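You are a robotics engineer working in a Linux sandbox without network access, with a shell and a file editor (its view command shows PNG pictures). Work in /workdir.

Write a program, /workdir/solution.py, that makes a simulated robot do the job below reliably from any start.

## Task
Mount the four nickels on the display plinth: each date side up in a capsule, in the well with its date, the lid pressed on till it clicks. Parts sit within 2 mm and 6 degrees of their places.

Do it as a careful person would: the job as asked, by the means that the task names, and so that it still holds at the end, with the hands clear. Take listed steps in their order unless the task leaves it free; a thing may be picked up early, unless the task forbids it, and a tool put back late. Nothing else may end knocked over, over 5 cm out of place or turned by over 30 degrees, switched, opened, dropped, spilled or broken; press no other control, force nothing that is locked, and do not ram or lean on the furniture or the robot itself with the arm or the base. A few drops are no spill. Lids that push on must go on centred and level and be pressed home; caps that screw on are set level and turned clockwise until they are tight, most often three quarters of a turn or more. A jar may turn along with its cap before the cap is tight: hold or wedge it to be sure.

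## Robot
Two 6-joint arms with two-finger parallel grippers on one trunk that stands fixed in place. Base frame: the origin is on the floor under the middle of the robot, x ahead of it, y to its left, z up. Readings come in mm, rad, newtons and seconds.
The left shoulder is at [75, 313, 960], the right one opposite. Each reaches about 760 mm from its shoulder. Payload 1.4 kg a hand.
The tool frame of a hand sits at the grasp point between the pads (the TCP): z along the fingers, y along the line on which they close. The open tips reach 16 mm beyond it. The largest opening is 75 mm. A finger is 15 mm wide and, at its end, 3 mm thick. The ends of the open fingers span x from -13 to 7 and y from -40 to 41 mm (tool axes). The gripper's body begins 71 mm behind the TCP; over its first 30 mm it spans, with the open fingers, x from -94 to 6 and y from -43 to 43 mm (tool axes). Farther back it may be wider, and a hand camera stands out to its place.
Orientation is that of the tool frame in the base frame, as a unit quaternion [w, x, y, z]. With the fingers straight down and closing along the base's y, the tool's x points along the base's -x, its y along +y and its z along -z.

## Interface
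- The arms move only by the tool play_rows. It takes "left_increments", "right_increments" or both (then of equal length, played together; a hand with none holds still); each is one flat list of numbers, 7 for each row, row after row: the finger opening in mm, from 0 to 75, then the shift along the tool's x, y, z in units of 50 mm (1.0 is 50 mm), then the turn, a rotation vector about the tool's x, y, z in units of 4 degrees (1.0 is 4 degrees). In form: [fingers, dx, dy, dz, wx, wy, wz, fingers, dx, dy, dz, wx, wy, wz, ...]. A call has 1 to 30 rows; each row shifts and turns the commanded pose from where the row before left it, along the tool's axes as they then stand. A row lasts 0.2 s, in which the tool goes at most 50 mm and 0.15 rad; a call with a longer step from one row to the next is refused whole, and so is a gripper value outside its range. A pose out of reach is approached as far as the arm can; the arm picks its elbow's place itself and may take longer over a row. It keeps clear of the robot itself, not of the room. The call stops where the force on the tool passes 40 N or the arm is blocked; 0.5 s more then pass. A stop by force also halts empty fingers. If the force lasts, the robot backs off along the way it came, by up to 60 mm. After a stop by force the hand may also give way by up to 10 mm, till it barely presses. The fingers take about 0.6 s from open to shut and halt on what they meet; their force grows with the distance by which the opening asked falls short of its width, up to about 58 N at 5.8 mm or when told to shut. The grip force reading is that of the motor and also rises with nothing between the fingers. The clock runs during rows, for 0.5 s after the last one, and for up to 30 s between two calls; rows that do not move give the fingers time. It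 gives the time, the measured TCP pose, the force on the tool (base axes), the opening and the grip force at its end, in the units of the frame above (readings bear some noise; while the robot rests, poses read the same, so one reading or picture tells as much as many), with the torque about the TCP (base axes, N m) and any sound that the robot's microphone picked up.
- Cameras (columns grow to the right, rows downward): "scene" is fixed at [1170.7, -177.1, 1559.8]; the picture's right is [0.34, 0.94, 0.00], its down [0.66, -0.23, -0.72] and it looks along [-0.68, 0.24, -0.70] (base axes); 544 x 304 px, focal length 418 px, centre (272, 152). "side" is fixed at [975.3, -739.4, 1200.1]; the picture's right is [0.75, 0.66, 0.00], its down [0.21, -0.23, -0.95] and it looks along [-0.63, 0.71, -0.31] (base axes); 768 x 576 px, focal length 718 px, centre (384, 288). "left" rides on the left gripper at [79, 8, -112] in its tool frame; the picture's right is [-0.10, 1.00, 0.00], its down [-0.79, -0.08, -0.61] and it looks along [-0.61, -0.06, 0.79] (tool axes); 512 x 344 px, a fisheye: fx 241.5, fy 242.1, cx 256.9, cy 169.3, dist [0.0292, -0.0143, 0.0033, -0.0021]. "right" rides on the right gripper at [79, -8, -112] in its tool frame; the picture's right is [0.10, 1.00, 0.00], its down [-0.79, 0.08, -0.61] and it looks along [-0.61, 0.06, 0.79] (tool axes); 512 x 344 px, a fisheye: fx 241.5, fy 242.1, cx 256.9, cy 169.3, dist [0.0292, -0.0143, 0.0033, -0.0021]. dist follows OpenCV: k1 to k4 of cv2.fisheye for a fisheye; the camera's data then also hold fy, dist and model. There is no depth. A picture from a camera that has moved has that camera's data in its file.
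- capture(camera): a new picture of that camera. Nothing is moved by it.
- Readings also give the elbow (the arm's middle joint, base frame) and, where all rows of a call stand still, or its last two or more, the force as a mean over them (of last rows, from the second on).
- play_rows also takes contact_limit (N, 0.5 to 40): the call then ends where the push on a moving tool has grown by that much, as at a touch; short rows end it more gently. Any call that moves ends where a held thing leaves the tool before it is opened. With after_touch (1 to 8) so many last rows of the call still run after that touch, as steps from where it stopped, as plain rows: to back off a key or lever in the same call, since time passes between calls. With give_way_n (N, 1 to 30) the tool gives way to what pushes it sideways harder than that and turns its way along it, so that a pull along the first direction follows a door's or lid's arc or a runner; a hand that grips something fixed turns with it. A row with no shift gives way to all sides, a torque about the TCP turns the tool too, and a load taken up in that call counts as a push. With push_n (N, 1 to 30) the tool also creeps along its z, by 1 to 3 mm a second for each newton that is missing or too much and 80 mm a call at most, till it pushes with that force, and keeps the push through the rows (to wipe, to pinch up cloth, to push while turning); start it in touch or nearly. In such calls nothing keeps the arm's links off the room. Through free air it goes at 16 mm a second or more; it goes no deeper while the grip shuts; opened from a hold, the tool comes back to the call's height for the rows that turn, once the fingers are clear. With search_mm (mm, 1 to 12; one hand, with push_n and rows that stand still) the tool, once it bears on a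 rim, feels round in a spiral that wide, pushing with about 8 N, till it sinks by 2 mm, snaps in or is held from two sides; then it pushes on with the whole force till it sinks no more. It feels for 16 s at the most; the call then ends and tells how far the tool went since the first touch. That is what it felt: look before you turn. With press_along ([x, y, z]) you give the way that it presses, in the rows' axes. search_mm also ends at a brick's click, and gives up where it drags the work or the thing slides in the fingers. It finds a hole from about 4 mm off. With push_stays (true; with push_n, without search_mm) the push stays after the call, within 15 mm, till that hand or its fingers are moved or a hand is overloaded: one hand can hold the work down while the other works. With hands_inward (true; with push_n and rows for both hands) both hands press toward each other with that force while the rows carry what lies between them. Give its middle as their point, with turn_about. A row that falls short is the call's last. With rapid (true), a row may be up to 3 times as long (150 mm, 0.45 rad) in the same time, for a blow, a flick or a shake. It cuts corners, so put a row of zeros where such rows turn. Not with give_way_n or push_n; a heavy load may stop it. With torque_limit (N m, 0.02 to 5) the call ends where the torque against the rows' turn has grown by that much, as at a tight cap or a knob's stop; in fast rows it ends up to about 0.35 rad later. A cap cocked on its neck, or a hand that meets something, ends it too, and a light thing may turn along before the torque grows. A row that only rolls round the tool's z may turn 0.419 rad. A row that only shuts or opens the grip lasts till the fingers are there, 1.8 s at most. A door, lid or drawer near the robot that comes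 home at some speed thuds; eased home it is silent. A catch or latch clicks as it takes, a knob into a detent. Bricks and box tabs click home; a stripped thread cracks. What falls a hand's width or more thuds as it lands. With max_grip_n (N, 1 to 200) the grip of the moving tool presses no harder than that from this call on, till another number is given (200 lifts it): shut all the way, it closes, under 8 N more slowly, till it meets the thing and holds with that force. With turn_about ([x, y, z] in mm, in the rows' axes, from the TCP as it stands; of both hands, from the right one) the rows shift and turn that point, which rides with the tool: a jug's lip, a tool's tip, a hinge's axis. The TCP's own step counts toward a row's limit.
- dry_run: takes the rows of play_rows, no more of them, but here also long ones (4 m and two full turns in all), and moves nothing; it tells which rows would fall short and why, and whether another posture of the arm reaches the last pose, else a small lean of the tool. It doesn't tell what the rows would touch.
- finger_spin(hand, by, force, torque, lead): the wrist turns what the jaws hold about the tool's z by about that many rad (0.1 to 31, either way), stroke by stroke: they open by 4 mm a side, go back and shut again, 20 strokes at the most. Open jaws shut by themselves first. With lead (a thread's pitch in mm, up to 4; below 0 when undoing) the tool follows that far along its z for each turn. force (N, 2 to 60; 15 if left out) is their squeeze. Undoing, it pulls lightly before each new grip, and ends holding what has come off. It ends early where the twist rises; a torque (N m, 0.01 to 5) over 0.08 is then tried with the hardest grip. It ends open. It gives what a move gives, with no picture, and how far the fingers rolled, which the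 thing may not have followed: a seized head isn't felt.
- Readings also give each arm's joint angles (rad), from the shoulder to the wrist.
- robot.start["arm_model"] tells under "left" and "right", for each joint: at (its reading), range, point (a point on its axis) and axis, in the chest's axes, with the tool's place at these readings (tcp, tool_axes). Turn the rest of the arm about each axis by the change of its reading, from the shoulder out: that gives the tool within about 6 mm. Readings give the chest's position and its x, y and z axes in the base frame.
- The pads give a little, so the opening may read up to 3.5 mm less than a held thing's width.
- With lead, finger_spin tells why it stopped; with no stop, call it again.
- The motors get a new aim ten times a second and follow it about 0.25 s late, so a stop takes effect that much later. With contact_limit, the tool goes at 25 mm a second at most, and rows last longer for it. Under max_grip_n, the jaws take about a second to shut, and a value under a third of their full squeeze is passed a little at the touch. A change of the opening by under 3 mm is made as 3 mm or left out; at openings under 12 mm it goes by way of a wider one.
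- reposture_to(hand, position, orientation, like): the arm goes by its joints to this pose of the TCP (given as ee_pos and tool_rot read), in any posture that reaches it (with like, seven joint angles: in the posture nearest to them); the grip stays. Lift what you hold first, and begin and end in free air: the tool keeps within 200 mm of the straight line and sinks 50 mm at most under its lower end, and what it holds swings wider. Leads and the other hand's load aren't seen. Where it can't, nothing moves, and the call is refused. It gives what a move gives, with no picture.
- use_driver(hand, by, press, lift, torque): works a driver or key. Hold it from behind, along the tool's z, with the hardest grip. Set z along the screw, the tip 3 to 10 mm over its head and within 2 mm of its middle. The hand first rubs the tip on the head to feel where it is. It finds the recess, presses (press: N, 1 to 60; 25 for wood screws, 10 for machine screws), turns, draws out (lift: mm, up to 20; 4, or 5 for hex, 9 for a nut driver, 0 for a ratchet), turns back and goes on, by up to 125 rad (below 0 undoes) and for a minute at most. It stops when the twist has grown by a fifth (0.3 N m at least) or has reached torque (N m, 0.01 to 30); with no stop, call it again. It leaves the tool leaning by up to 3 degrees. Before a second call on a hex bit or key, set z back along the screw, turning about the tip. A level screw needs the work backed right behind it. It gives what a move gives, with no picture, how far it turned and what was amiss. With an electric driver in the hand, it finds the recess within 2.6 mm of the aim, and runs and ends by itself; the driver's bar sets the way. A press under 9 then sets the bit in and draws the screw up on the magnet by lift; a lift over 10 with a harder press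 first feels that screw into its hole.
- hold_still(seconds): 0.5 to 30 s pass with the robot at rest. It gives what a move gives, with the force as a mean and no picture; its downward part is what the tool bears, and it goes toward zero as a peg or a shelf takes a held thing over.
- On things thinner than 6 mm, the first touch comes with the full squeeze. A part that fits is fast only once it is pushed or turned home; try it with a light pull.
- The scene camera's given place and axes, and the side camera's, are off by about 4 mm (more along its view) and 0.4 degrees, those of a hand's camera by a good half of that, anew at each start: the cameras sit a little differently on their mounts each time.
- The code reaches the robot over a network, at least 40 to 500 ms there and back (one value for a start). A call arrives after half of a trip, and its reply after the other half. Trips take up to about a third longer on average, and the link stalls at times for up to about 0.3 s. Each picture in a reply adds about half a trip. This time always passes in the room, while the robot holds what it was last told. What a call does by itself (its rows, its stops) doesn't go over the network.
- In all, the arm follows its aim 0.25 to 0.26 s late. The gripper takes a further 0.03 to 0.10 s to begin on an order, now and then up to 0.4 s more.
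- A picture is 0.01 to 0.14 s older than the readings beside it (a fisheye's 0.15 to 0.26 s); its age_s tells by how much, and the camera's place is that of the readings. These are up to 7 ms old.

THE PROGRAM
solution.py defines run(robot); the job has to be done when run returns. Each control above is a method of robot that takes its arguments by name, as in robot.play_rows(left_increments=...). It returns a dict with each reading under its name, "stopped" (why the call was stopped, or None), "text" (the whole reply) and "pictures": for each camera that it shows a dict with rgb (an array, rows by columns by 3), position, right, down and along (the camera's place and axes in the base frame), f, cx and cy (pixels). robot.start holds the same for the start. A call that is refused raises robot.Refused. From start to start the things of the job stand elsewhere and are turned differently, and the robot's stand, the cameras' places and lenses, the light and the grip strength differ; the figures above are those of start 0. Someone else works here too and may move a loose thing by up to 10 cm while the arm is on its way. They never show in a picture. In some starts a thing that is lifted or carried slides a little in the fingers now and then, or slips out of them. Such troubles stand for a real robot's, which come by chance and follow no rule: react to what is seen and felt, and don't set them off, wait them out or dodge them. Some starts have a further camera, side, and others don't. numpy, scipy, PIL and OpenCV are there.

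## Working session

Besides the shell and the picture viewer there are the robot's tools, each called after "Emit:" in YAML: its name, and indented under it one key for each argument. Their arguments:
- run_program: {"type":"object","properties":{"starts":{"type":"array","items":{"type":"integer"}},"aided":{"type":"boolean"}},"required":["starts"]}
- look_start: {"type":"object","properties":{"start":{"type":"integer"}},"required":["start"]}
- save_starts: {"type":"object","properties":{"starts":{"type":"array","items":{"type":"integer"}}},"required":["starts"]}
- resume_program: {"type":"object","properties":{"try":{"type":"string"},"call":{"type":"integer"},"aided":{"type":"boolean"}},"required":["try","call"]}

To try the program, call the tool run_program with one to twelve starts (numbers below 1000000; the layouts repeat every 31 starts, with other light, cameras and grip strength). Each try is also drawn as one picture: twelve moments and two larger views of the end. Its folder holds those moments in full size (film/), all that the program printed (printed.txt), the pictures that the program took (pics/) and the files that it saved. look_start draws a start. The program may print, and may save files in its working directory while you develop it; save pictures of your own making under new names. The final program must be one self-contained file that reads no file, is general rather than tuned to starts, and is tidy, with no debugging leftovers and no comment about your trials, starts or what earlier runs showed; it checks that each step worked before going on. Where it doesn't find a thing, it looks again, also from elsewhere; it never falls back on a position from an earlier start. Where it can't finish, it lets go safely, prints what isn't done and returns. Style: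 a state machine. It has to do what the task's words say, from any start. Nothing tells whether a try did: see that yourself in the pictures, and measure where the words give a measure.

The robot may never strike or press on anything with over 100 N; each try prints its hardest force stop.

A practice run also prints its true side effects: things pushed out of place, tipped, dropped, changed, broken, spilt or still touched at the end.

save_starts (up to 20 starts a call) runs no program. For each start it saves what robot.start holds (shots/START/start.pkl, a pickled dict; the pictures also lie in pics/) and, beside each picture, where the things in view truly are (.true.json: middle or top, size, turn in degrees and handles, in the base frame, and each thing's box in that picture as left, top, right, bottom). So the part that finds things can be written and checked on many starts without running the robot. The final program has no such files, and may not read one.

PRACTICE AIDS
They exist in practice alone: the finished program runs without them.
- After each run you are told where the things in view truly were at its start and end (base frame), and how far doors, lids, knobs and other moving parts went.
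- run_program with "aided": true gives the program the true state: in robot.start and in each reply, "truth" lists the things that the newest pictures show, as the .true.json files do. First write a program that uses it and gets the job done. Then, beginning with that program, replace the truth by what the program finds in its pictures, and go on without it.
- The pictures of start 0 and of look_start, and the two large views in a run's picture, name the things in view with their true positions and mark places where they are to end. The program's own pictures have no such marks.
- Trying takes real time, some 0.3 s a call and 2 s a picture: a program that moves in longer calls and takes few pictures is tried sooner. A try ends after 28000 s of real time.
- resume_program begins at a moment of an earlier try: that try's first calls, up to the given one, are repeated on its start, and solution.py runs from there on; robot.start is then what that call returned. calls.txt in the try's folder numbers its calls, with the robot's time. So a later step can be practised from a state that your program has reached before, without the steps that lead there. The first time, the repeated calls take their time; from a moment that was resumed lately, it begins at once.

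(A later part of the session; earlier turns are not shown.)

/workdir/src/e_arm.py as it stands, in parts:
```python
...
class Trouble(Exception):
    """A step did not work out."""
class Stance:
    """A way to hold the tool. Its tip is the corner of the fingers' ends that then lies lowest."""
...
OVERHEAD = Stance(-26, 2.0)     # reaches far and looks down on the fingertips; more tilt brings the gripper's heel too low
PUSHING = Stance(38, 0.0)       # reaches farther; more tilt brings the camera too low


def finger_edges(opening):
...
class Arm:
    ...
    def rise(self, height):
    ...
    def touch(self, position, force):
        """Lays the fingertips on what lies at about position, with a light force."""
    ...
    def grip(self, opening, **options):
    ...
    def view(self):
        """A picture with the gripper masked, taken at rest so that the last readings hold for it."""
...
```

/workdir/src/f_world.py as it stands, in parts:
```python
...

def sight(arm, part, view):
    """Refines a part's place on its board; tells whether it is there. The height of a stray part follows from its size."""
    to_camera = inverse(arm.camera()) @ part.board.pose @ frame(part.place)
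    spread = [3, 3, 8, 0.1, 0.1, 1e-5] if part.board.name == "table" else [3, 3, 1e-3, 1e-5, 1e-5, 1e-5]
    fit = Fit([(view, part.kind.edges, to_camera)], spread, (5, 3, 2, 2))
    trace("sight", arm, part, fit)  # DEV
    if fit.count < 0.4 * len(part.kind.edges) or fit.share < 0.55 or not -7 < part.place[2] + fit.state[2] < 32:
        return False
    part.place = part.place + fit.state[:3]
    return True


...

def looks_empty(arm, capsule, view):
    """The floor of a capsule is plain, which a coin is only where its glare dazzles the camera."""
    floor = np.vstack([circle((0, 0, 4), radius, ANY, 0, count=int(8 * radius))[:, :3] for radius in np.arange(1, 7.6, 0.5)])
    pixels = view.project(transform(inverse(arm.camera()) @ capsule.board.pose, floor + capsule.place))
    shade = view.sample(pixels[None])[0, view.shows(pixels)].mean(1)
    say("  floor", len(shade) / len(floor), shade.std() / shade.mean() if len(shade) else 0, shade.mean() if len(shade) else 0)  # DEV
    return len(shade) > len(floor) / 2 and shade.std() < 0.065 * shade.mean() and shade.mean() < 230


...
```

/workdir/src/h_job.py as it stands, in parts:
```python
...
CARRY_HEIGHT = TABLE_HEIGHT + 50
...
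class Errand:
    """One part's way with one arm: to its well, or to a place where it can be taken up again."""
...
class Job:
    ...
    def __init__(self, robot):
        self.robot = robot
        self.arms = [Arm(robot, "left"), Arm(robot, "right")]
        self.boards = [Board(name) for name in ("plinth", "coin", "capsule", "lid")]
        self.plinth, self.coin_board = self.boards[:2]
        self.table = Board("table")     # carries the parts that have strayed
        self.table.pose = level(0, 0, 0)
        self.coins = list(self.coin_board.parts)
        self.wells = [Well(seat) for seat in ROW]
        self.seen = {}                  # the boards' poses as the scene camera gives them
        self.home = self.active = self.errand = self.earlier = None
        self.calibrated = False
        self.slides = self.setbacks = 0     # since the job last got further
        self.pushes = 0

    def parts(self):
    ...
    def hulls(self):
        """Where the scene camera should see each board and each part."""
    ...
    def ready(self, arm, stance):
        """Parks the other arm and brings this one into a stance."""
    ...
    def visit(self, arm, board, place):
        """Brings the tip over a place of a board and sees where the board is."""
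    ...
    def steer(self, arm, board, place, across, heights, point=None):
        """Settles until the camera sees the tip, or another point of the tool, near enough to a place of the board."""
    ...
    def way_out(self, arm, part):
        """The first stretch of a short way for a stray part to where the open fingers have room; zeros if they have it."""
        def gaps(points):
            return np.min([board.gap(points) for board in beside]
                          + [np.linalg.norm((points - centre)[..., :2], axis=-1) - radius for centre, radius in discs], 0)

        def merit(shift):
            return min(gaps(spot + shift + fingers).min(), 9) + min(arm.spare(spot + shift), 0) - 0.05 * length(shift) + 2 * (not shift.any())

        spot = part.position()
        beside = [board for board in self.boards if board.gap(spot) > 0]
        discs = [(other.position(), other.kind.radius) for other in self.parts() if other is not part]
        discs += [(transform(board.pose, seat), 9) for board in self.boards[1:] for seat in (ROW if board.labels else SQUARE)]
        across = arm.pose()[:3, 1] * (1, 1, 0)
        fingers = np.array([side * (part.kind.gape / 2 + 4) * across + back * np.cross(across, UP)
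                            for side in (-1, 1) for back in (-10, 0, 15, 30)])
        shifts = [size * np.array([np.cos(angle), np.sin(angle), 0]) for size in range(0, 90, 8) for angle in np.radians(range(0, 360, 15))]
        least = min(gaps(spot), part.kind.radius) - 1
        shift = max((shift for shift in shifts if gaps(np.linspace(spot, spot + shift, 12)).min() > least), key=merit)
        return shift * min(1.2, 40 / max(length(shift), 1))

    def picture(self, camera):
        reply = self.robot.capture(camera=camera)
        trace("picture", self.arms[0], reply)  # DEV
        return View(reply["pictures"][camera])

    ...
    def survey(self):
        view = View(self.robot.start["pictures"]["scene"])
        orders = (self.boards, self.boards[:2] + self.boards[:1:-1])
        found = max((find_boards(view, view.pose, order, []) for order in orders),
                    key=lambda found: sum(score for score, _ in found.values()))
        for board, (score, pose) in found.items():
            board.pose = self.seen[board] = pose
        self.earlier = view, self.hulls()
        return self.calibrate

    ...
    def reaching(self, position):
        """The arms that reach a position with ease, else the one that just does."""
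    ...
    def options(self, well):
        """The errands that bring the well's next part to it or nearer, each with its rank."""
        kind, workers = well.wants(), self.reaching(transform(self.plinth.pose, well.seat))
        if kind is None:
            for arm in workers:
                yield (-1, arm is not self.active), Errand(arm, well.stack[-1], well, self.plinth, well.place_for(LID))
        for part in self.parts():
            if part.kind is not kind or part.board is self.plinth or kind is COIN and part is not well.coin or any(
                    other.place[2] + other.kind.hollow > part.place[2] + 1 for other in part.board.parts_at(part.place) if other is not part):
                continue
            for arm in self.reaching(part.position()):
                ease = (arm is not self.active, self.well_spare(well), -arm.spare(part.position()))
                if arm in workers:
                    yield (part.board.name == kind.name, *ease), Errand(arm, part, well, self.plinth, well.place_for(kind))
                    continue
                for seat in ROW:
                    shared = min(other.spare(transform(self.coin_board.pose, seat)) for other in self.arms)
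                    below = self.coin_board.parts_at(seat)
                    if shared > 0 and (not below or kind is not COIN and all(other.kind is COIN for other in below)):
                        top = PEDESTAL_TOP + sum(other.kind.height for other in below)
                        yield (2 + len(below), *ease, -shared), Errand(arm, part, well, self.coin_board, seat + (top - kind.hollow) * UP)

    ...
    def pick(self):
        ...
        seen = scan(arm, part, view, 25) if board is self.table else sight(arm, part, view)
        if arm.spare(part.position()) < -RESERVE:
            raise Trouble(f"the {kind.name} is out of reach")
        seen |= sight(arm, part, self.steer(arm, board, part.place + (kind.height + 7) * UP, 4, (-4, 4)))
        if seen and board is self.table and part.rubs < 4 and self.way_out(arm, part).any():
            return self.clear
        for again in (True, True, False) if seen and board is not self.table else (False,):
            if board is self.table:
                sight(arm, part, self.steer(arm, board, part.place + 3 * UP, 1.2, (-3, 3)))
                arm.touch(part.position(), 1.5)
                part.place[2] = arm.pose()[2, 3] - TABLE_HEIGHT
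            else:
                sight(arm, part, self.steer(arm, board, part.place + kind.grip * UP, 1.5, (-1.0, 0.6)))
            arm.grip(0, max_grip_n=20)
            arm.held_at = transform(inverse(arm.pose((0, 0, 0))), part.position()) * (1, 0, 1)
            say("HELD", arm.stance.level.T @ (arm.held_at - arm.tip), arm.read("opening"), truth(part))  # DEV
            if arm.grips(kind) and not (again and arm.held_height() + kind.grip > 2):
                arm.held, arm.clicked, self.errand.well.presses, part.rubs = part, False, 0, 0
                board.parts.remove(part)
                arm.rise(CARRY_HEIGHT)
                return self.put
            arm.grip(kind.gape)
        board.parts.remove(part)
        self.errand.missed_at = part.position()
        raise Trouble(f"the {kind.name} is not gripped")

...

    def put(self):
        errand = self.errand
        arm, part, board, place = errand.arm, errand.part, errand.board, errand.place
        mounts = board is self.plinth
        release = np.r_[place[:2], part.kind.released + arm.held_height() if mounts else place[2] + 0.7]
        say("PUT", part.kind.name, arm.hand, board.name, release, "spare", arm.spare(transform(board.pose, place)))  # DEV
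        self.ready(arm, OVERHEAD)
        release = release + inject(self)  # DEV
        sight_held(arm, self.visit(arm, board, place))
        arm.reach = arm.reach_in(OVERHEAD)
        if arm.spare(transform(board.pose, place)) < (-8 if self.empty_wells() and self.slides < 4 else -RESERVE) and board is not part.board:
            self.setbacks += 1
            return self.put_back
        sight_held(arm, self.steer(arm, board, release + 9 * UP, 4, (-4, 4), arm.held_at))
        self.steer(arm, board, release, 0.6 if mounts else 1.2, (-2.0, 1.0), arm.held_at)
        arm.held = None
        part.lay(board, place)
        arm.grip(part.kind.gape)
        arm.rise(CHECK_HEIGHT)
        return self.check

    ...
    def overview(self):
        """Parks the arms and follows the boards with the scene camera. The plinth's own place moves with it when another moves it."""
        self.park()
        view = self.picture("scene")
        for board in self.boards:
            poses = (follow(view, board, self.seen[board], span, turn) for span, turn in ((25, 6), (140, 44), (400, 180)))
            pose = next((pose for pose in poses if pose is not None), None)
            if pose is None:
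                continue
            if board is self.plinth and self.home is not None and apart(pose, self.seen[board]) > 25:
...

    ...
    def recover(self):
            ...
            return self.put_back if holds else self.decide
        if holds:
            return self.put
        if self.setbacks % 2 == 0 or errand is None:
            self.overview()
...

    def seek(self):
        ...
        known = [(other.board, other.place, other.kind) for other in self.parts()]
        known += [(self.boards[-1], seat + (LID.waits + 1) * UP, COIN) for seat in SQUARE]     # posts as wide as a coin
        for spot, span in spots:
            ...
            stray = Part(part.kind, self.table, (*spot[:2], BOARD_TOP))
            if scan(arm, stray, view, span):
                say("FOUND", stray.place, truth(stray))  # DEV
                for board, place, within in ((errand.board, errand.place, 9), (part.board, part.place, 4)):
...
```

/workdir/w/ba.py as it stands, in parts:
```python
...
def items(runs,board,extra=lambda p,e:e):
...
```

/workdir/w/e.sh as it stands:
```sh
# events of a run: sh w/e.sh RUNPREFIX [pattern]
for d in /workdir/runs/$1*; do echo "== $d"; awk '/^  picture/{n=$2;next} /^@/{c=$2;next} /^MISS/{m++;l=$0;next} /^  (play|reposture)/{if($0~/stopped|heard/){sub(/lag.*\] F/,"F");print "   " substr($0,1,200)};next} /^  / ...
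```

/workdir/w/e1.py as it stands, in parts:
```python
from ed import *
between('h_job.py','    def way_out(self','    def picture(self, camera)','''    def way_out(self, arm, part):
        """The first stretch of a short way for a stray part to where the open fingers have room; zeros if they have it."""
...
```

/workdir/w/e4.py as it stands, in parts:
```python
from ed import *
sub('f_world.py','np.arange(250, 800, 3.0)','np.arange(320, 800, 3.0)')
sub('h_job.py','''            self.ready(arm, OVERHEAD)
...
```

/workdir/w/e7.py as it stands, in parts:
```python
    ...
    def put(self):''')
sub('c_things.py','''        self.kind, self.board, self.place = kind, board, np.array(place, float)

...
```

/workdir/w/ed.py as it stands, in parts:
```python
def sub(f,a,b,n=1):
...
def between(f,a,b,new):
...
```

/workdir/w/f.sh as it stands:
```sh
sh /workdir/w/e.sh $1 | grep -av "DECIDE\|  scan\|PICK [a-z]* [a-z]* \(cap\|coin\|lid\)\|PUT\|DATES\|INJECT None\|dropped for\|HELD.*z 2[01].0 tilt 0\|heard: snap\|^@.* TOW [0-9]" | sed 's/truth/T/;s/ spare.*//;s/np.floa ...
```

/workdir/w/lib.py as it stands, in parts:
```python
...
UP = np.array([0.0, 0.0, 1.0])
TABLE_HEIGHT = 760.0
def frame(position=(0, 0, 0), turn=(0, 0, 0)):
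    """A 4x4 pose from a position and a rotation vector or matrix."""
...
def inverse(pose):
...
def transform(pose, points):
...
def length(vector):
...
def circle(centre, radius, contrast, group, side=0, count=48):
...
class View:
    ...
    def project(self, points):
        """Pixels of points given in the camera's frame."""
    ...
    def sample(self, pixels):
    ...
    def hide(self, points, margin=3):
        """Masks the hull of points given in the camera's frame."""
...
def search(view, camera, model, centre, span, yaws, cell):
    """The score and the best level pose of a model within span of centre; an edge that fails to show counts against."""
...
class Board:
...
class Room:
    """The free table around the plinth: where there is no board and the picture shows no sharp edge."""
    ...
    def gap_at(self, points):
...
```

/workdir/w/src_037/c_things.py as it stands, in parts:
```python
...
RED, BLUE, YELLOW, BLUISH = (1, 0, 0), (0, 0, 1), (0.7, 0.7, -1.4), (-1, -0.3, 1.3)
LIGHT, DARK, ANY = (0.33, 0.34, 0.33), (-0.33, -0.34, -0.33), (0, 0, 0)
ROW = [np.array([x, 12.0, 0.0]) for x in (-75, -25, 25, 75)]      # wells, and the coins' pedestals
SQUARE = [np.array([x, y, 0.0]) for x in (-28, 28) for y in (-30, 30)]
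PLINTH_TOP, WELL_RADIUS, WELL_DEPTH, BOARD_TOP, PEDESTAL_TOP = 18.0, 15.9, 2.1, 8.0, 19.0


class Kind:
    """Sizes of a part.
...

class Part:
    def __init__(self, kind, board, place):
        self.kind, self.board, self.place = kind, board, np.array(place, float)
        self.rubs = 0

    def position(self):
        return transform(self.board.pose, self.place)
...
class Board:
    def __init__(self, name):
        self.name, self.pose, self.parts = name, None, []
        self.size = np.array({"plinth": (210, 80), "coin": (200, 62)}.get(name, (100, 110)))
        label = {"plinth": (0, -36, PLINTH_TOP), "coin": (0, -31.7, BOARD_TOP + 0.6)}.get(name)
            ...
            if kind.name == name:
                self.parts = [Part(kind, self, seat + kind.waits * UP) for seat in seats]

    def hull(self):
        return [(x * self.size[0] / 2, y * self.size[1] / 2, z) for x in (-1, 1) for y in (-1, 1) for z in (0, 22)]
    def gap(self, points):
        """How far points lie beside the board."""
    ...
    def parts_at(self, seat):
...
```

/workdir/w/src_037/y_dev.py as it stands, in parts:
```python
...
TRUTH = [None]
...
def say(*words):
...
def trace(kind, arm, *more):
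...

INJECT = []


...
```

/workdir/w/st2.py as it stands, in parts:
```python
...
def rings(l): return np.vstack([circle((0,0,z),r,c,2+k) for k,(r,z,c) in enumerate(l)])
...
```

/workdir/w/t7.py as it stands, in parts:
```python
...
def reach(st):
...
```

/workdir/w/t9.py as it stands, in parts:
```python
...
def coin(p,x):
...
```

View /workdir/w/m.png

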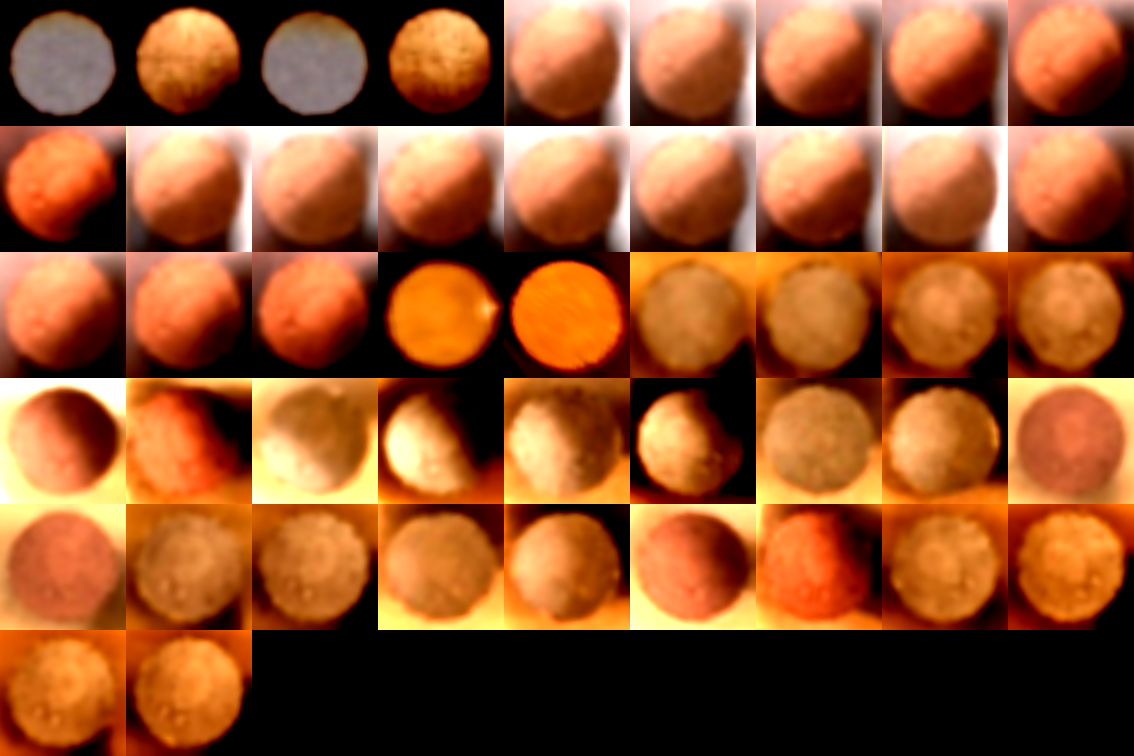

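```bash
cd /workdir; rm -rf w/src_045; cp -r src w/src_045; cd w; cat > p1.py <<'E'
from ed import *
between('c_things.py','class Kind:','class Part:','''def rings(*circles):
    return np.vstack([circle((0, 0, z), radius, contrast, 2 + k) for k, (radius, z, contrast) in enumerate(circles)])


class Kind:
    """Sizes and outlines of a part.

    grip is the height of the fingertips over its underside, hollow how far it sinks over a narrow support; waits and
    ends are the heights of its underside on its board and in a well, released that of the fingertips as they let it
    go; snug is how far from its seat it may be seen when it is surely in. It is searched for by its looks and measured
    by its edges; sides are its outlines right side up and, where they differ, upside down.
    """

    def __init__(self, name, radius, height, grip, hollow, waits, released, ends, snug, edges, looks, sides):
        self.name, self.radius, self.height, self.grip, self.hollow = name, radius, height, grip, hollow
        self.waits, self.released, self.ends, self.snug = waits, released, ends, snug
        self.edges, self.looks, self.sides = edges, looks, sides
        self.gape = 2 * radius + 11

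    def __reduce__(self):  # DEV
        return self.name.upper()  # DEV

    def hull(self):
        return np.vstack([circle((0, 0, z), self.radius + 0.5, ANY, 0, count=16)[:, :3] for z in (0, self.height)])


GASKET, COIN_RIM = rings((10.95, 5, LIGHT), (14.2, 6, DARK)), rings((10.6, 2, ANY))
LID_RIM = rings((17.6, 2.5, BLUE), (14.4, 4, DARK))
BLURRED_CAPSULE = rings((9.3, 4.5, LIGHT), (16, 4.5, DARK))
CAPSULE = Kind("capsule", radius=15.5, height=6, grip=1.8, hollow=0, waits=17, released=19.3, ends=15.5, snug=1.3,
               edges=GASKET, looks=[rings((10.7, 5, LIGHT), (14.2, 6, DARK))], sides=[GASKET, rings((15.5, 6, LIGHT))])
COIN = Kind("coin", radius=10.6, height=2, grip=-1, hollow=0, waits=19, released=22.2, ends=18, snug=0.7,
            edges=COIN_RIM, looks=[rings((10.6, 2, contrast)) for contrast in (LIGHT, DARK, YELLOW, BLUISH)], sides=[COIN_RIM])
LID = Kind("lid", radius=17.3, height=4, grip=-0.7, hollow=3, waits=19, released=20, ends=18.5, snug=1.7,
           edges=rings((17.6, 2.5, BLUE)), looks=[LID_RIM], sides=[LID_RIM, rings((17.4, 4, LIGHT), (15.9, 4, DARK))])


''')
sub('c_things.py','''        self.rubs = 0

    def position''','''        self.flipped, self.rubs, self.turns = False, 0, 0
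        self.faces = []                             # a coin's date side, as seen on its pedestal
        self.likeness, self.last_likeness = 0, 1    # to that, as it lies and as it lay before

    def position''')
sub('c_things.py','''        self.name, self.pose, self.parts = name, None, []
''','''        self.name, self.pose, self.parts, self.posts = name, None, [], []
        self.post_radius = 7.5 if name == "coin" else 10.5
''')
sub('c_things.py','''                self.parts = [Part(kind, self, seat + kind.waits * UP) for seat in seats]
''','''                self.parts = [Part(kind, self, seat + kind.waits * UP) for seat in seats]
                self.posts = [part.place + kind.hollow * UP for part in self.parts]
''')
sub('c_things.py','BOARD_TOP, PEDESTAL_TOP = 18.0, 15.9, 2.1, 8.0, 19.0','BOARD_TOP = 18.0, 15.9, 2.1, 8.0')
between('f_world.py','def sight(arm','def looks_empty','''def note_face(arm, coin, view):
    """Learns a coin's date side on its pedestal; tells of a stray coin, by its relief at any turn, which side is up."""
    grid = np.stack(np.meshgrid(*[np.arange(-12, 12.1, 0.25)] * 2, COIN.height), -1)[:, :, 0]
    relief = np.log(view.sample(view.project(transform(inverse(arm.camera()) @ coin.board.pose, grid + coin.place))).mean(2) + 10)
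    inside = (np.linalg.norm(grid[..., :2], axis=2) < 8.6).astype(np.float32)
    for _ in range(2):
        relief -= cv2.GaussianBlur(relief * inside, (0, 0), 6) / (cv2.GaussianBlur(inside, (0, 0), 6) + 1e-6)
    spokes = np.arange(1, 8.2, 0.5)[:, None] * np.exp(2j * np.pi * np.arange(90) / 90)
    polar = ndimage.map_coordinates(relief, np.array([spokes.imag, spokes.real]) * 4 + 48, order=1)
    polar = (polar - polar.mean(1, keepdims=True)) * np.sqrt(np.abs(spokes))
    face = fft.rfft(polar / (length(polar) + 1e-6))
    if coin.board.name == "coin":
        coin.faces.append(face)
    elif coin.board.name == "table" and coin.faces:
        coin.likeness = max(coin.likeness, *(fft.irfft((face * known.conj()).sum(0)).max() for known in coin.faces))
        coin.flipped = coin.likeness < min(0.38, coin.last_likeness + 0.05)
        say("  FACE", coin.likeness, coin.last_likeness, coin.flipped)  # DEV


def sight(arm, part, view):
    """Refines a part's place; tells whether it is there. A stray one may lie upside down, and its size gives its height."""
    kind, stray = part.kind, part.board.name == "table"
    to_camera = inverse(arm.camera()) @ part.board.pose @ frame(part.place)
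    spread = [3, 3, 8, 0.1, 0.1, 1e-5] if stray else [3, 3, 1e-3, 1e-5, 1e-5, 1e-5]
    fits = [Fit([(view, edges, to_camera)], spread, (5, 3, 2, 2)) for edges in (kind.sides if stray else [kind.edges])]
    flipped = bool(fits[-1].share > fits[0].share + 0.15)
    fit = fits[flipped]
    trace("sight", arm, part, fit)  # DEV
    say("  sides", *[f.share for f in fits]) if stray else 0  # DEV
    if fit.agreeing.mean() < 0.4 or fit.share < 0.55 or not -7 < part.place[2] + fit.state[2] < 32:
        return False
    part.place = part.place + fit.state[:3]
    if kind is not COIN:
        part.flipped = flipped
    elif length(to_camera[:3, 3]) < 180:
        note_face(arm, part, view)
    return True


def scan(arm, part, view, span):
    """Searches for a part within span of its place, and takes it to be where it is found; tells whether it is."""
    camera, place, centre, unmasked = arm.camera(), part.place, part.position(), view.hidden
    for looks in filter(None, (part.kind.looks, part.board.name == "table" and part.kind.sides[1:])):
        view.hidden = unmasked.copy()
        for _ in range(3):
            score, pose = max((search(view, camera, look, centre, span, [0], 1.5) for look in looks), key=lambda found: found[0])
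            part.place = transform(inverse(part.board.pose), pose[:3, 3])
            say("  scan", score, part.place)  # DEV
            if score > 0.15 and sight(arm, part, view):
                return True
            view.hide(transform(inverse(camera) @ pose, part.kind.hull()), 0)
    part.place = place
    return False


''')
sub('e_arm.py','''more tilt brings the camera too low
''','''more tilt brings the camera too low
TIPPING = Stance(46, 0.0)       # leans a cocked part past upright
''')
sub('h_job.py','''        self.home = self.active = self.errand = self.earlier = None''','''        self.home = self.active = self.errand = self.earlier = self.latest = None''')
sub('h_job.py','''        self.earlier = view, self.hulls()
        return self.calibrate''','''        self.latest, self.earlier = view, (view, self.hulls())
        return self.calibrate''')
sub('h_job.py','''        view = self.picture("scene")
        for board in self.boards:
            poses''','''        view = self.latest = self.picture("scene")
        for board in self.boards:
            poses''')
sub('h_job.py','''        discs += [(transform(board.pose, seat), 9) for board in self.boards[1:] for seat in (ROW if board.labels else SQUARE)]''',
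'''        discs += [(transform(board.pose, post), 9) for board in self.boards for post in board.posts]''')
sub('h_job.py','''    def picture(self, camera):''','''    def anvil(self, arm, part):
        """The board and the vacant post on which an arm can turn a part over; None if there is none, or it was tried enough."""
        posts = [(arm.spare(transform(board.pose, post)), board, post) for board in self.boards for post in board.posts
                 if not board.parts_at(post)]
        spare, *best = max(posts, key=lambda found: min(found[0], 50), default=(0,))
        return best if spare > 5 and part.turns < 5 else None

    def free_spot(self, arm):
        """The middle of a free patch of table among the boards, within an arm's easy reach."""
        centres = np.array([board.pose[:2, 3] for board in self.boards])
        low, high = centres.min(0) - (0, 30), centres.max(0) + (100, 30)
        spots = np.array([(x, y, TABLE_HEIGHT) for x in np.arange(low[0], high[0], 8) for y in np.arange(low[1], high[1], 8)])
        gaps = np.min([Room(self.latest, self.seen).gap_at(spots)] + [board.gap(spots) for board in self.boards], 0)
        spare = np.array([arm.spare(spot) for spot in spots])
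        say("FREE", *[x[np.argmax(np.minimum(gaps, 70) + np.minimum(spare - 40, 0) + np.minimum(250 - spare, 0))] for x in (spots, gaps, spare)])  # DEV
        return spots[np.argmax(np.minimum(gaps, 70) + np.minimum(spare - 40, 0) + np.minimum(250 - spare, 0))]

    def plausible(self, stray):
        """What lies on the plinth lies high, and an empty well is not the underside of a part."""
        there = transform(inverse(self.plinth.pose), stray.position())
        in_well = min(length((there - seat)[:2]) for seat in ROW) < 6
        return self.plinth.gap(stray.position()) > 0 or there[2] > 10 and not (stray.flipped and in_well)

    def picture(self, camera):''')
sub('h_job.py','''            for arm in self.reaching(part.position()):
                ease''','''            for arm in self.reaching(part.position()):
                if part.flipped and not self.anvil(arm, part):
                    continue
                ease''')
sub('h_job.py','''                for seat in ROW:
                    shared = min(other.spare(transform(self.coin_board.pose, seat)) for other in self.arms)
                    below = self.coin_board.parts_at(seat)
                    if shared > 0 and (not below or kind is not COIN and all(other.kind is COIN for other in below)):
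                        top = PEDESTAL_TOP + sum(other.kind.height for other in below)
                        yield (2 + len(below), *ease, -shared), Errand(arm, part, well, self.coin_board, seat + (top - kind.hollow) * UP)''',
'''                for post in self.coin_board.posts:
                    shared = min(other.spare(transform(self.coin_board.pose, post)) for other in self.arms)
                    below = self.coin_board.parts_at(post)
                    if shared > 0 and (not below or kind is not COIN and all(other.kind is COIN for other in below)):
                        place = post + (sum(other.kind.height for other in below) - kind.hollow) * UP
                        yield (2 + len(below), *ease, -shared), Errand(arm, part, well, self.coin_board, place)''')
sub('h_job.py','''(-3, 3)))
                arm.touch(part.position(), 1.5)''','''(-3, 3)))
                if part.flipped and not self.anvil(arm, part):
                    raise Trouble(f"the {kind.name} lies upside down")
                arm.touch(part.position(), 1.5)''')
sub('h_job.py','''                board.parts.remove(part)
                arm.rise(CARRY_HEIGHT)
                return self.put
''','''                part.last_likeness, part.likeness = part.likeness or 1, 0
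                board.parts.remove(part)
                arm.rise(CARRY_HEIGHT)
                return self.turn_over if part.flipped else self.put
''')
sub('h_job.py','''    def put(self):''','''    def turn_over(self):
        """Cocks the loosely held part on the edge of a post, leans it past upright and lets it topple onto the table."""
        errand = self.errand
        arm, part = errand.arm, errand.part
        anvil = self.anvil(arm, part)
        if anvil is None:
            return self.put_back
        board, post = anvil
        self.ready(arm, OVERHEAD)
        self.visit(arm, board, post)
        front = arm.pose()[:3, 0] * (1, 1, 0) @ board.pose[:3, :3]
        edge = post + (board.post_radius + 0.4 * part.kind.radius) * front / length(front)
        self.steer(arm, board, edge + 9 * UP, 4, (-4, 4), arm.held_at)
        self.steer(arm, board, edge + 3 * UP, 1.2, (-2, 2), arm.held_at)
        arm.grip(0, max_grip_n=3)
        below = arm.pose()[:3, 3] - 8 * UP
        for force in (1, 3, 5):
            arm.touch(below, force)
        arm.rise(CARRY_HEIGHT)
        arm.picture(); say("COCKED", board.name, post, held_truth(arm, part))  # DEV
        spot = self.free_spot(arm)
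        away = (spot - arm.base) * (1, 1, 0)
        self.ready(arm, TIPPING)
        self.visit(arm, self.table, spot + 15 * away / length(away) - TABLE_HEIGHT * UP)
        arm.rise(TABLE_HEIGHT + 25)
        arm.picture(); say("TIPPED", arm.pose()[:3, 3], held_truth(arm, part))  # DEV
        arm.held, errand.missed_at = None, spot
        part.flipped, part.turns = False, part.turns + 1
        arm.grip(part.kind.gape)
        arm.rise(CARRY_HEIGHT)
        return self.seek

    def put(self):''')
sub('h_job.py','''        if holds:
            return self.put
''','''        if holds:
            return self.turn_over if errand.part.flipped else self.put
''')
sub('h_job.py','''(self.boards[-1], seat + (LID.waits + 1) * UP, COIN) for seat in SQUARE]     # posts as wide as a coin''','''(self.boards[-1], post - COIN.height * UP, COIN) for post in self.boards[-1].posts]     # as wide as a coin''')
sub('h_job.py','''            if scan(arm, stray, view, span):
''','''            if scan(arm, stray, view, span) and self.plausible(stray):
''')
sub('y_dev.py','''INJECT = []
''','''def held_truth(arm, part):
    t = TRUTH[0]
    if not t:
        return ""
    t = t["things"] if isinstance(t, dict) else t
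    key = {"capsule": "coin capsule", "coin": " nickel", "lid": "capsule lid"}[part.kind.name]
    c = [x for x in t if key in x["name"]]
    x = c and min(c, key=lambda x: length(x["centre"] - arm.pose()[:3, 3]))
    return x and (x["centre"], x.get("tilt"))


INJECT = []
''')
E
python p1.py; grep -n "PEDESTAL_TOP" ../src/*.py; sh e.sh 039_start409 | tail -12 | cut -c1-150
```

```text
@477/155 CHECK lid True [-0.08 -1.28 0. ] truth capsule lid z 21.0 tilt 0 [0.5 -0.6]
@477/155 DECIDE [587, 584] [14, 21, 25, 23]
@477/155 TROUBLE decide no capsule is within reach
@484/157 DECIDE [587, 584] [11, 19, 22, 21]
@484/157 TROUBLE decide no capsule is within reach
@493/159 DECIDE [587, 584] [12, 19, 22, 21]
@493/159 TROUBLE decide no capsule is within reach
@502/161 DECIDE [587, 584] [12, 19, 23, 21]
@502/161 TROUBLE decide no capsule is within reach
@511/163 DECIDE [587, 584] [11, 19, 22, 21]
@514/164 RESTORE 12.26 [-25.11 -13.42 -21.22]
@514/164 DONE
```

```bash
cd /workdir; sed -i 's/coin.last_likeness + 0.05/coin.last_likeness + 0.03/' src/f_world.py; cat > w/hook_old.py <<'E'
MAXT=14
def stop(job,state): return False
for b in job.boards+[job.table]:
    n=Board(b.name);b.posts,b.post_radius=n.posts,n.post_radius
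for p in job.parts()+job.coins+([job.errand.part] if job.errand else []):
    for k,v in Part(p.kind,None,p.place).__dict__.items(): p.__dict__.setdefault(k,v)
job.latest=job.earlier[0]
E
cp w/hook_old.py w/hook.py; sh w/mk.sh /workdir/runs/039_start409/job316.pkl; python w/lint.py w/lib.py | head
```

```text
unknown attrs ['__name__', 'as_matrix', 'as_quat', 'as_rotvec', 'at', 'capture', 'lstsq', 'norm', 'pinv', 'play_rows', 'reposture_to', 'svd', 'write']
unused ['Fatal', 'Job', 'checkpoint', 'dump', 'recover', 'report', 'residual', 'resume', 'survey']
```

Emit:
resume_program:
  try: "runs/039_start409"
  call: 316
  aided: true

```text
start 409: the program ran to its end; ended at 1213 s after 261 calls; force stops 0; side effects: none; picture: runs/046_start409/film.png
truly, at the start (base frame, mm): display plinth middle [618.0, -74.0, 769.0], turned 137.0 degrees; coin capsule middle [499.0, 175.0, 780.0], turned -75.0 degrees; old nickel middle [439.0, -18.0, 780.0], turned -125.0 degrees; coin capsule middle [514.0, 121.0, 780.0], turned -75.0 degrees; dark war nickel middle [430.0, -118.0, 780.0], turned -100.0 degrees; coin capsule middle [557.0, 191.0, 780.0], turned -75.0 degrees; shiny nickel middle [443.0, 32.0, 780.0], turned -75.0 degrees; coin capsule middle [572.0, 137.0, 780.0], turned -75.0 degrees; modern nickel middle [434.0, -68.0, 780.0], turned -50.0 degrees; capsule lid middle [412.0, -222.0, 781.0], turned -90.0 degrees; capsule lid middle [412.0, -278.0, 781.0], turned -90.0 degrees; capsule lid middle [472.0, -222.0, 781.0], turned -90.0 degrees; capsule lid middle [472.0, -278.0, 781.0], turned -90.0 degrees; find board middle [425.0, -42.0, 769.0], turned -95.0 degrees; lid board middle [442.0, -250.0, 771.0], turned -90.0 degrees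; capsule board middle [536.0, 156.0, 768.0], turned -75.0 degrees
truly, at the end (base frame, mm): display plinth middle [593.0, -87.0, 769.0], turned 115.0 degrees; coin capsule middle [550.0, -24.0, 778.0], turned -88.0 degrees; old nickel middle [614.0, -159.0, 779.0], turned -144.0 degrees; coin capsule middle [614.0, -159.0, 778.0], turned -112.0 degrees; dark war nickel middle [593.0, -114.0, 779.0], turned -98.0 degrees; coin capsule middle [593.0, -114.0, 778.0], turned -168.0 degrees; shiny nickel middle [572.0, -68.0, 779.0], turned -103.0 degrees; coin capsule middle [571.0, -69.0, 778.0], turned -117.0 degrees; modern nickel middle [549.0, -24.0, 779.0], turned -38.0 degrees; capsule lid middle [614.0, -159.0, 781.0], turned -82.0 degrees; capsule lid middle [550.0, -24.0, 781.0], turned -57.0 degrees; capsule lid middle [571.0, -69.0, 781.0], turned -73.0 degrees; capsule lid middle [593.0, -114.0, 781.0], turned -69.0 degrees; lid board middle [442.0, -250.0, 771.0], turned -90.0 degrees; find board middle [425.0, -42.0, 769.0], turned -95.0 degrees; capsule board middle [536.0, 156.0, 768.0], turned -75.0 degrees
truly, parts that move: coin case lid turns from 0 (shut) to 105 (open) degrees: -0 at the start, -0 to -0 on the way, -0 at the end; scale power button slides from 0 (shut) to 2 (open) mm: -0 at the start, -0 to -0 on the way, -0 at the end; scale tare button slides from 0 (shut) to 2 (open) mm: -0 at the start, -0 to -0 on the way, -0 at the end
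All four nickels are mounted.
```

```bash
cd /workdir; sh w/f.sh 046 150 | head -30; cat w/ev.py; python w/ev.py 046
```

```text
== /workdir/runs/046_start409
@316/0 SPOTS 1.9 [539. 84. 82.] [569. 207. 12.] [506. 195. 13.] [512. 141. 10.]
@316/1  sides 0.1 1.0
@316/1 FOUND [543.6 83.2 -1.8] T cap [541.0, 83.0, 763.0] tilt 180
@323/1 PICK capsule left table [543.6 83.2 -1.8]
@323/2  sides 0.1 1.0
@323/3  sides 0.1 1.0 (2 [0.9 0.5 1.6])
@327/4 RUB [4.9 -18.5 0. ] [2.0 -22.6 1.4 ] (2 [0.3 -0.0 -2.3])
@333/4 PICK capsule left table [547.4 71.7 -1.0]
@333/5  sides 0.1 1.0
@333/6  sides 0.1 1.0 (2 [0.1 0.0 -0.8])
@333/7  sides 0.0 1.0 (2 [0.6 -0.0 -0.7])
@333/7 HELD [-0.2 0. 0.0] 30.3 T cap [547.0, 65.0, 763.0] tilt 180
@342/12 COCKED coin [-25. 12. 19.] ([449.0, -15.0, 810.0], 153) (7 [1.2 -0.2 0.0])
@342/12 FREE [427.4 118.3 760. ] 58.0 180.5
@342/16 TIPPED [438.7 117.4 783.5] ([444.0, 112.0, 796.0], 82)
@370/17 SPOTS 1.9 [422. 126. 27.] [503. 195. 14.] [512. 141. 10.] [569. 207. 13.]
@370/18  sides 1.0 1.0
@370/18 FOUND [423.8 123.2 -1.6] T cap [423.0, 123.0, 763.0] tilt 0
@377/18 PICK capsule right table [423.8 123.2 -1.6]
@377/19  sides 1.0 1.0
@377/20  sides 1.0 1.0 (3 [0.9 -1.0 -0.8])
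@377/21  sides 1.0 1.0 (2 [0.2 -0.1 0.4])
@377/21 HELD [-2.6 0. -0.5] 30.3 T cap [423.0, 123.0, 763.0] tilt 0
@402/25 CHECK capsule True [0.1 0.4 -0. ] T cap z 18.0 tilt 0 [0. 0.7] (6 [0.0 0.5 -0.4])
@428/32  floor 1.0 0.2 95.3 (13 [-0.6 0.7 -0.0])
@428/32 CHECK coin True [0.1 0.3 0. ] T dark war nickel z 19.0 tilt 0 [1. 0.3]
@451/40 CHECK lid True [-0.6 0.3 0. ] T lid z 22.0 tilt 0 [0. 0.7] (8 [-0.3 0.2 0.8])
@452/41 PRESS 13 True [17. 84. 70. 40. 113. -7.] (2 [-0.9 -0.1 -0.3])
@461/42 CHECK lid True [-0.1 -1.0 0. ] T lid z 21.0 tilt 0 [0.5 -0.6]
# final state of runs from their logged truth
import sys,glob,pickle,numpy as np,re
for d in sorted(glob.glob(f'/workdir/runs/{sys.argv[1]}*')):
    L=pickle.load(open(d+'/log.pkl','rb'));T=[]
    for e in L:
        if e['kind']=='picture' and e['reply'].get('truth'):
            t=e['reply']['truth'];T.append(t['things'] if isinstance(t,dict) else t)
    best={}
    for t in T:
        p=[x for x in t if x['name']=='display plinth']
        if not p:continue
        a=np.radians(p[0]['yaw']);R=np.array([[np.cos(a),np.sin(a)],[-np.sin(a),np.cos(a)]])
        for x in t:
            k='cap' if x['name']=='coin capsule' else 'lid' if x['name']=='capsule lid' else x['name'][:3] if ' nickel' in x['name'] else None
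            if not k:continue
            q=R@(np.array(x['centre'][:2])-p[0]['centre'][:2]);w=int(np.clip(round((q[0]+75)/50),0,3));o=np.hypot(q[0]+75-50*w,q[1]-12)
            if o<8:best[w,{'cap':0,'lid':2}.get(k,1)]=(k,o,x['centre'][2]-760,x.get('tilt'))
    bad=[(k,v) for k,v in sorted(best.items()) if v[3] or v[1]>2.2 or v[2]!=(18,19,21)[k[1]]]
    print(d[-12:],len(best),[best.get((w,1),'-')[0] for w in range(4)],'max off %.1f'%max([v[1] for v in best.values()]+[0]),bad)
046_start409 12 ['old', 'dar', 'shi', 'mod'] max off 1.5 []
```

```bash
cd /workdir/w; cat > p2.py <<'E'
from ed import *
sub('h_job.py','below = arm.pose()[:3, 3] - 8 * UP','below = arm.pose()[:3, 3] - 0.65 * part.kind.radius * UP')
sub('h_job.py','arm.rise(TABLE_HEIGHT + 25)','arm.rise(TABLE_HEIGHT + 28)')
sub('e_arm.py','Stance(46, 0.0)','Stance(50, 0.0)')
E
python p2.py; cat > hook_flip.py <<'E'
MAXT=30
def stop(job,state): return False
import lib
DONE=[]
def _inject(job):
    e=job.errand;p=e.part
    if e.board is job.plinth and p not in DONE and (p.kind is COIN or not any(q.kind is p.kind for q in DONE)):
        DONE.append(p);p.flipped=True;job.setbacks-=1
        raise Trouble("flip")
    return 0
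lib.inject=_inject
E
cp hook_flip.py hook.py; cd ..; sh w/mk.sh
```

```text
(no output)
```

Emit:
run_program:
  starts: [497,512,520,500]
  aided: true

```text
start 497: the program ran to its end; ended at 2087 s after 1080 calls; force stops 0; side effects: none; picture: runs/047_start497/film.png
truly, at the start (base frame, mm): display plinth middle [489.0, -5.0, 769.0], turned -90.0 degrees; coin capsule middle [351.0, 230.0, 780.0], turned -107.0 degrees; old nickel middle [334.0, 20.0, 780.0], turned -104.0 degrees; coin capsule middle [334.0, 176.0, 780.0], turned -107.0 degrees; dark war nickel middle [362.0, -76.0, 780.0], turned -79.0 degrees; coin capsule middle [408.0, 212.0, 780.0], turned -107.0 degrees; shiny nickel middle [321.0, 68.0, 780.0], turned -54.0 degrees; coin capsule middle [391.0, 158.0, 780.0], turned -107.0 degrees; modern nickel middle [348.0, -28.0, 780.0], turned -29.0 degrees; capsule lid middle [359.0, -171.0, 781.0], turned -101.0 degrees; capsule lid middle [348.0, -226.0, 781.0], turned -101.0 degrees; capsule lid middle [418.0, -182.0, 781.0], turned -101.0 degrees; capsule lid middle [407.0, -237.0, 781.0], turned -101.0 degrees; capsule board middle [371.0, 194.0, 768.0], turned -107.0 degrees; lid board middle [383.0, -204.0, 771.0], turned -101.0 degrees; find board middle [330.0, -7.0, 769.0], turned -74.0 degrees
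truly, at the end (base frame, mm): display plinth middle [489.0, -5.0, 769.0], turned -90.0 degrees; coin capsule middle [501.0, 71.0, 778.0], turned -111.0 degrees; old nickel middle [501.0, 71.0, 779.0], turned -71.0 degrees; coin capsule middle [502.0, 21.0, 778.0], turned 0.0 degrees; dark war nickel middle [502.0, 21.0, 779.0], turned -68.0 degrees; coin capsule middle [501.0, -79.0, 778.0], turned -122.0 degrees; shiny nickel middle [502.0, -29.0, 779.0], turned -72.0 degrees; coin capsule middle [502.0, -29.0, 778.0], turned -125.0 degrees; modern nickel middle [501.0, -79.0, 779.0], turned -11.0 degrees; capsule lid middle [502.0, -29.0, 781.0], turned -85.0 degrees; capsule lid middle [502.0, 21.0, 781.0], turned 46.0 degrees; capsule lid middle [501.0, -79.0, 781.0], turned -88.0 degrees; capsule lid middle [501.0, 71.0, 781.0], turned -63.0 degrees; capsule board middle [371.0, 194.0, 768.0], turned -107.0 degrees; lid board middle [383.0, -204.0, 771.0], turned -101.0 degrees; find board middle [329.0, -8.0, 769.0], turned -74.0 degrees
truly, parts that move: coin case lid turns from 0 (shut) to 105 (open) degrees: -0 at the start, -0 to -0 on the way, -0 at the end; scale power button slides from 0 (shut) to 2 (open) mm: -0 at the start, -0 to -0 on the way, -0 at the end; scale tare button slides from 0 (shut) to 2 (open) mm: -0 at the start, -0 to -0 on the way, -0 at the end; scale pan slides from 0 (shut) to 3 (open) mm: 0 at the start, 0 to 0 on the way, 0 at the end
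put flip
put flip
turn_over the lid board is not seen steadily
put flip
put flip
put flip
put flip
All four nickels are mounted.

start 512: the program ran to its end; ended at 1796 s after 926 calls; force stops 0; side effects: none; picture: runs/047_start512/film.png
truly, at the start (base frame, mm): display plinth middle [473.0, 94.0, 769.0], turned -99.0 degrees; coin capsule middle [326.0, 342.0, 780.0], turned -91.0 degrees; old nickel middle [325.0, 130.0, 780.0], turned -119.0 degrees; coin capsule middle [325.0, 286.0, 780.0], turned -91.0 degrees; dark war nickel middle [327.0, 30.0, 780.0], turned -94.0 degrees; coin capsule middle [386.0, 342.0, 780.0], turned -91.0 degrees; shiny nickel middle [324.0, 180.0, 780.0], turned -69.0 degrees; coin capsule middle [385.0, 286.0, 780.0], turned -91.0 degrees; modern nickel middle [326.0, 80.0, 780.0], turned -44.0 degrees; capsule lid middle [418.0, -103.0, 781.0], turned -92.0 degrees; capsule lid middle [417.0, -159.0, 781.0], turned -92.0 degrees; capsule lid middle [478.0, -104.0, 781.0], turned -92.0 degrees; capsule lid middle [477.0, -160.0, 781.0], turned -92.0 degrees; find board middle [313.0, 105.0, 769.0], turned -89.0 degrees; capsule board middle [356.0, 314.0, 768.0], turned -91.0 degrees; lid board middle [448.0, -131.0, 771.0], turned -92.0 degrees
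truly, at the end (base frame, mm): display plinth middle [473.0, 94.0, 769.0], turned -99.0 degrees; coin capsule middle [482.0, 67.0, 778.0], turned -118.0 degrees; old nickel middle [498.0, 166.0, 779.0], turned -86.0 degrees; coin capsule middle [473.0, 18.0, 778.0], turned 10.0 degrees; dark war nickel middle [490.0, 117.0, 779.0], turned -68.0 degrees; coin capsule middle [498.0, 166.0, 778.0], turned -108.0 degrees; shiny nickel middle [482.0, 67.0, 779.0], turned -56.0 degrees; coin capsule middle [490.0, 117.0, 778.0], turned -100.0 degrees; modern nickel middle [473.0, 18.0, 779.0], turned -46.0 degrees; capsule lid middle [474.0, 18.0, 782.0], turned -77.0 degrees; capsule lid middle [482.0, 67.0, 781.0], turned -71.0 degrees; capsule lid middle [490.0, 117.0, 781.0], turned -73.0 degrees; capsule lid middle [498.0, 166.0, 781.0], turned -28.0 degrees; capsule board middle [356.0, 314.0, 768.0], turned -91.0 degrees; find board middle [313.0, 105.0, 769.0], turned -89.0 degrees; lid board middle [448.0, -131.0, 771.0], turned -92.0 degrees
truly, parts that move: small loupe lens turns from 0 (shut) to -170 (open) degrees: -0 at the start, -0 to -0 on the way, -0 at the end; coin case lid turns from 0 (shut) to 105 (open) degrees: -0 at the start, -0 to -0 on the way, -0 at the end; scale power button slides from 0 (shut) to 2 (open) mm: -0 at the start, -0 to -0 on the way, -0 at the end; scale tare button slides from 0 (shut) to 2 (open) mm: -0 at the start, -0 to -0 on the way, -0 at the end
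put flip
put flip
put flip
put flip
put flip
put flip
All four nickels are mounted.

start 520: the program ran to its end; ended at 1944 s after 943 calls; force stops 0; side effects: none; picture: runs/047_start520/film.png
truly, at the start (base frame, mm): display plinth middle [535.0, 114.0, 769.0], turned -85.0 degrees; coin capsule middle [399.0, 348.0, 780.0], turned -114.0 degrees; old nickel middle [405.0, 139.0, 780.0], turned -119.0 degrees; coin capsule middle [376.0, 297.0, 780.0], turned -114.0 degrees; dark war nickel middle [407.0, 39.0, 780.0], turned -94.0 degrees; coin capsule middle [453.0, 323.0, 780.0], turned -114.0 degrees; shiny nickel middle [404.0, 189.0, 780.0], turned -69.0 degrees; coin capsule middle [430.0, 272.0, 780.0], turned -114.0 degrees; modern nickel middle [406.0, 89.0, 780.0], turned -44.0 degrees; capsule lid middle [389.0, -40.0, 781.0], turned -102.0 degrees; capsule lid middle [378.0, -95.0, 781.0], turned -102.0 degrees; capsule lid middle [448.0, -52.0, 781.0], turned -102.0 degrees; capsule lid middle [437.0, -107.0, 781.0], turned -102.0 degrees; capsule board middle [414.0, 310.0, 768.0], turned -114.0 degrees; find board middle [393.0, 114.0, 769.0], turned -89.0 degrees; lid board middle [413.0, -74.0, 771.0], turned -102.0 degrees
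truly, at the end (base frame, mm): display plinth middle [535.0, 114.0, 769.0], turned -85.0 degrees; coin capsule middle [550.0, 90.0, 778.0], turned -138.0 degrees; old nickel middle [541.0, 190.0, 779.0], turned -106.0 degrees; coin capsule middle [554.0, 41.0, 778.0], turned -135.0 degrees; dark war nickel middle [546.0, 140.0, 779.0], turned 95.0 degrees; coin capsule middle [541.0, 190.0, 778.0], turned -128.0 degrees; shiny nickel middle [550.0, 90.0, 779.0], turned -94.0 degrees; coin capsule middle [545.0, 140.0, 778.0], turned -128.0 degrees; modern nickel middle [554.0, 41.0, 779.0], turned -33.0 degrees; capsule lid middle [554.0, 41.0, 781.0], turned -92.0 degrees; capsule lid middle [550.0, 90.0, 781.0], turned -74.0 degrees; capsule lid middle [545.0, 140.0, 781.0], turned -77.0 degrees; capsule lid middle [541.0, 190.0, 781.0], turned -69.0 degrees; capsule board middle [406.0, 315.0, 768.0], turned -116.0 degrees; find board middle [393.0, 114.0, 769.0], turned -89.0 degrees; lid board middle [413.0, -74.0, 771.0], turned -102.0 degrees
truly, parts that move: coin case lid turns from 0 (shut) to 105 (open) degrees: -0 at the start, -0 to -0 on the way, -0 at the end; scale power button slides from 0 (shut) to 2 (open) mm: -0 at the start, -0 to -0 on the way, -0 at the end; scale tare button slides from 0 (shut) to 2 (open) mm: -0 at the start, -0 to -0 on the way, -0 at the end
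put flip
put flip
turn_over stopped in row 15 (left hand): the held thing left the tool;
put flip
put flip
turn_over stopped in row 9 (left hand): the held thing left the tool; 
put flip
pick stopped in row 6 (left hand): the held thing left the tool; 
put flip
All four nickels are mounted.

start 500: the program ran to its end; ended at 2248 s after 1098 calls; force stops 0; side effects: none; picture: runs/047_start500/film.png
truly, at the start (base frame, mm): display plinth middle [600.0, -74.0, 769.0], turned 160.0 degrees; coin capsule middle [503.0, 168.0, 780.0], turned -86.0 degrees; old nickel middle [393.0, -7.0, 780.0], turned -122.0 degrees; coin capsule middle [506.0, 112.0, 780.0], turned -86.0 degrees; dark war nickel middle [390.0, -107.0, 780.0], turned -97.0 degrees; coin capsule middle [563.0, 171.0, 780.0], turned -86.0 degrees; shiny nickel middle [395.0, 43.0, 780.0], turned -72.0 degrees; coin capsule middle [566.0, 116.0, 780.0], turned -86.0 degrees; modern nickel middle [392.0, -57.0, 780.0], turned -47.0 degrees; capsule lid middle [468.0, -265.0, 781.0], turned -80.0 degrees; capsule lid middle [478.0, -320.0, 781.0], turned -80.0 degrees; capsule lid middle [527.0, -255.0, 781.0], turned -80.0 degrees; capsule lid middle [537.0, -310.0, 781.0], turned -80.0 degrees; lid board middle [503.0, -288.0, 771.0], turned -80.0 degrees; find board middle [381.0, -32.0, 769.0], turned -92.0 degrees; capsule board middle [534.0, 142.0, 768.0], turned -86.0 degrees
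truly, at the end (base frame, mm): display plinth middle [579.0, -89.0, 769.0], turned 143.0 degrees; coin capsule middle [512.0, -52.0, 778.0], turned -111.0 degrees; old nickel middle [630.0, -143.0, 779.0], turned -149.0 degrees; coin capsule middle [631.0, -143.0, 778.0], turned -135.0 degrees; dark war nickel middle [591.0, -113.0, 779.0], turned -88.0 degrees; coin capsule middle [591.0, -113.0, 778.0], turned -133.0 degrees; shiny nickel middle [551.0, -82.0, 779.0], turned -92.0 degrees; coin capsule middle [551.0, -83.0, 778.0], turned -128.0 degrees; modern nickel middle [512.0, -52.0, 779.0], turned -36.0 degrees; capsule lid middle [512.0, -52.0, 781.0], turned -169.0 degrees; capsule lid middle [631.0, -143.0, 781.0], turned -56.0 degrees; capsule lid middle [591.0, -113.0, 781.0], turned -63.0 degrees; capsule lid middle [551.0, -83.0, 781.0], turned -52.0 degrees; lid board middle [503.0, -288.0, 771.0], turned -80.0 degrees; find board middle [379.0, -32.0, 769.0], turned -91.0 degrees; capsule board middle [534.0, 142.0, 768.0], turned -86.0 degrees
truly, parts that move: scale tare button slides from 0 (shut) to 2 (open) mm: -0 at the start, -0 to -0 on the way, -0 at the end; scale power button slides from 0 (shut) to 2 (open) mm: -0 at the start, -0 to -0 on the way, -0 at the end; coin case lid turns from 0 (shut) to 105 (open) degrees: -0 at the start, -0 to -0 on the way, -0 at the end
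put flip
put flip
put flip
put flip
put flip
pick the coin is not gripped
put flip
All four nickels are mounted.
```

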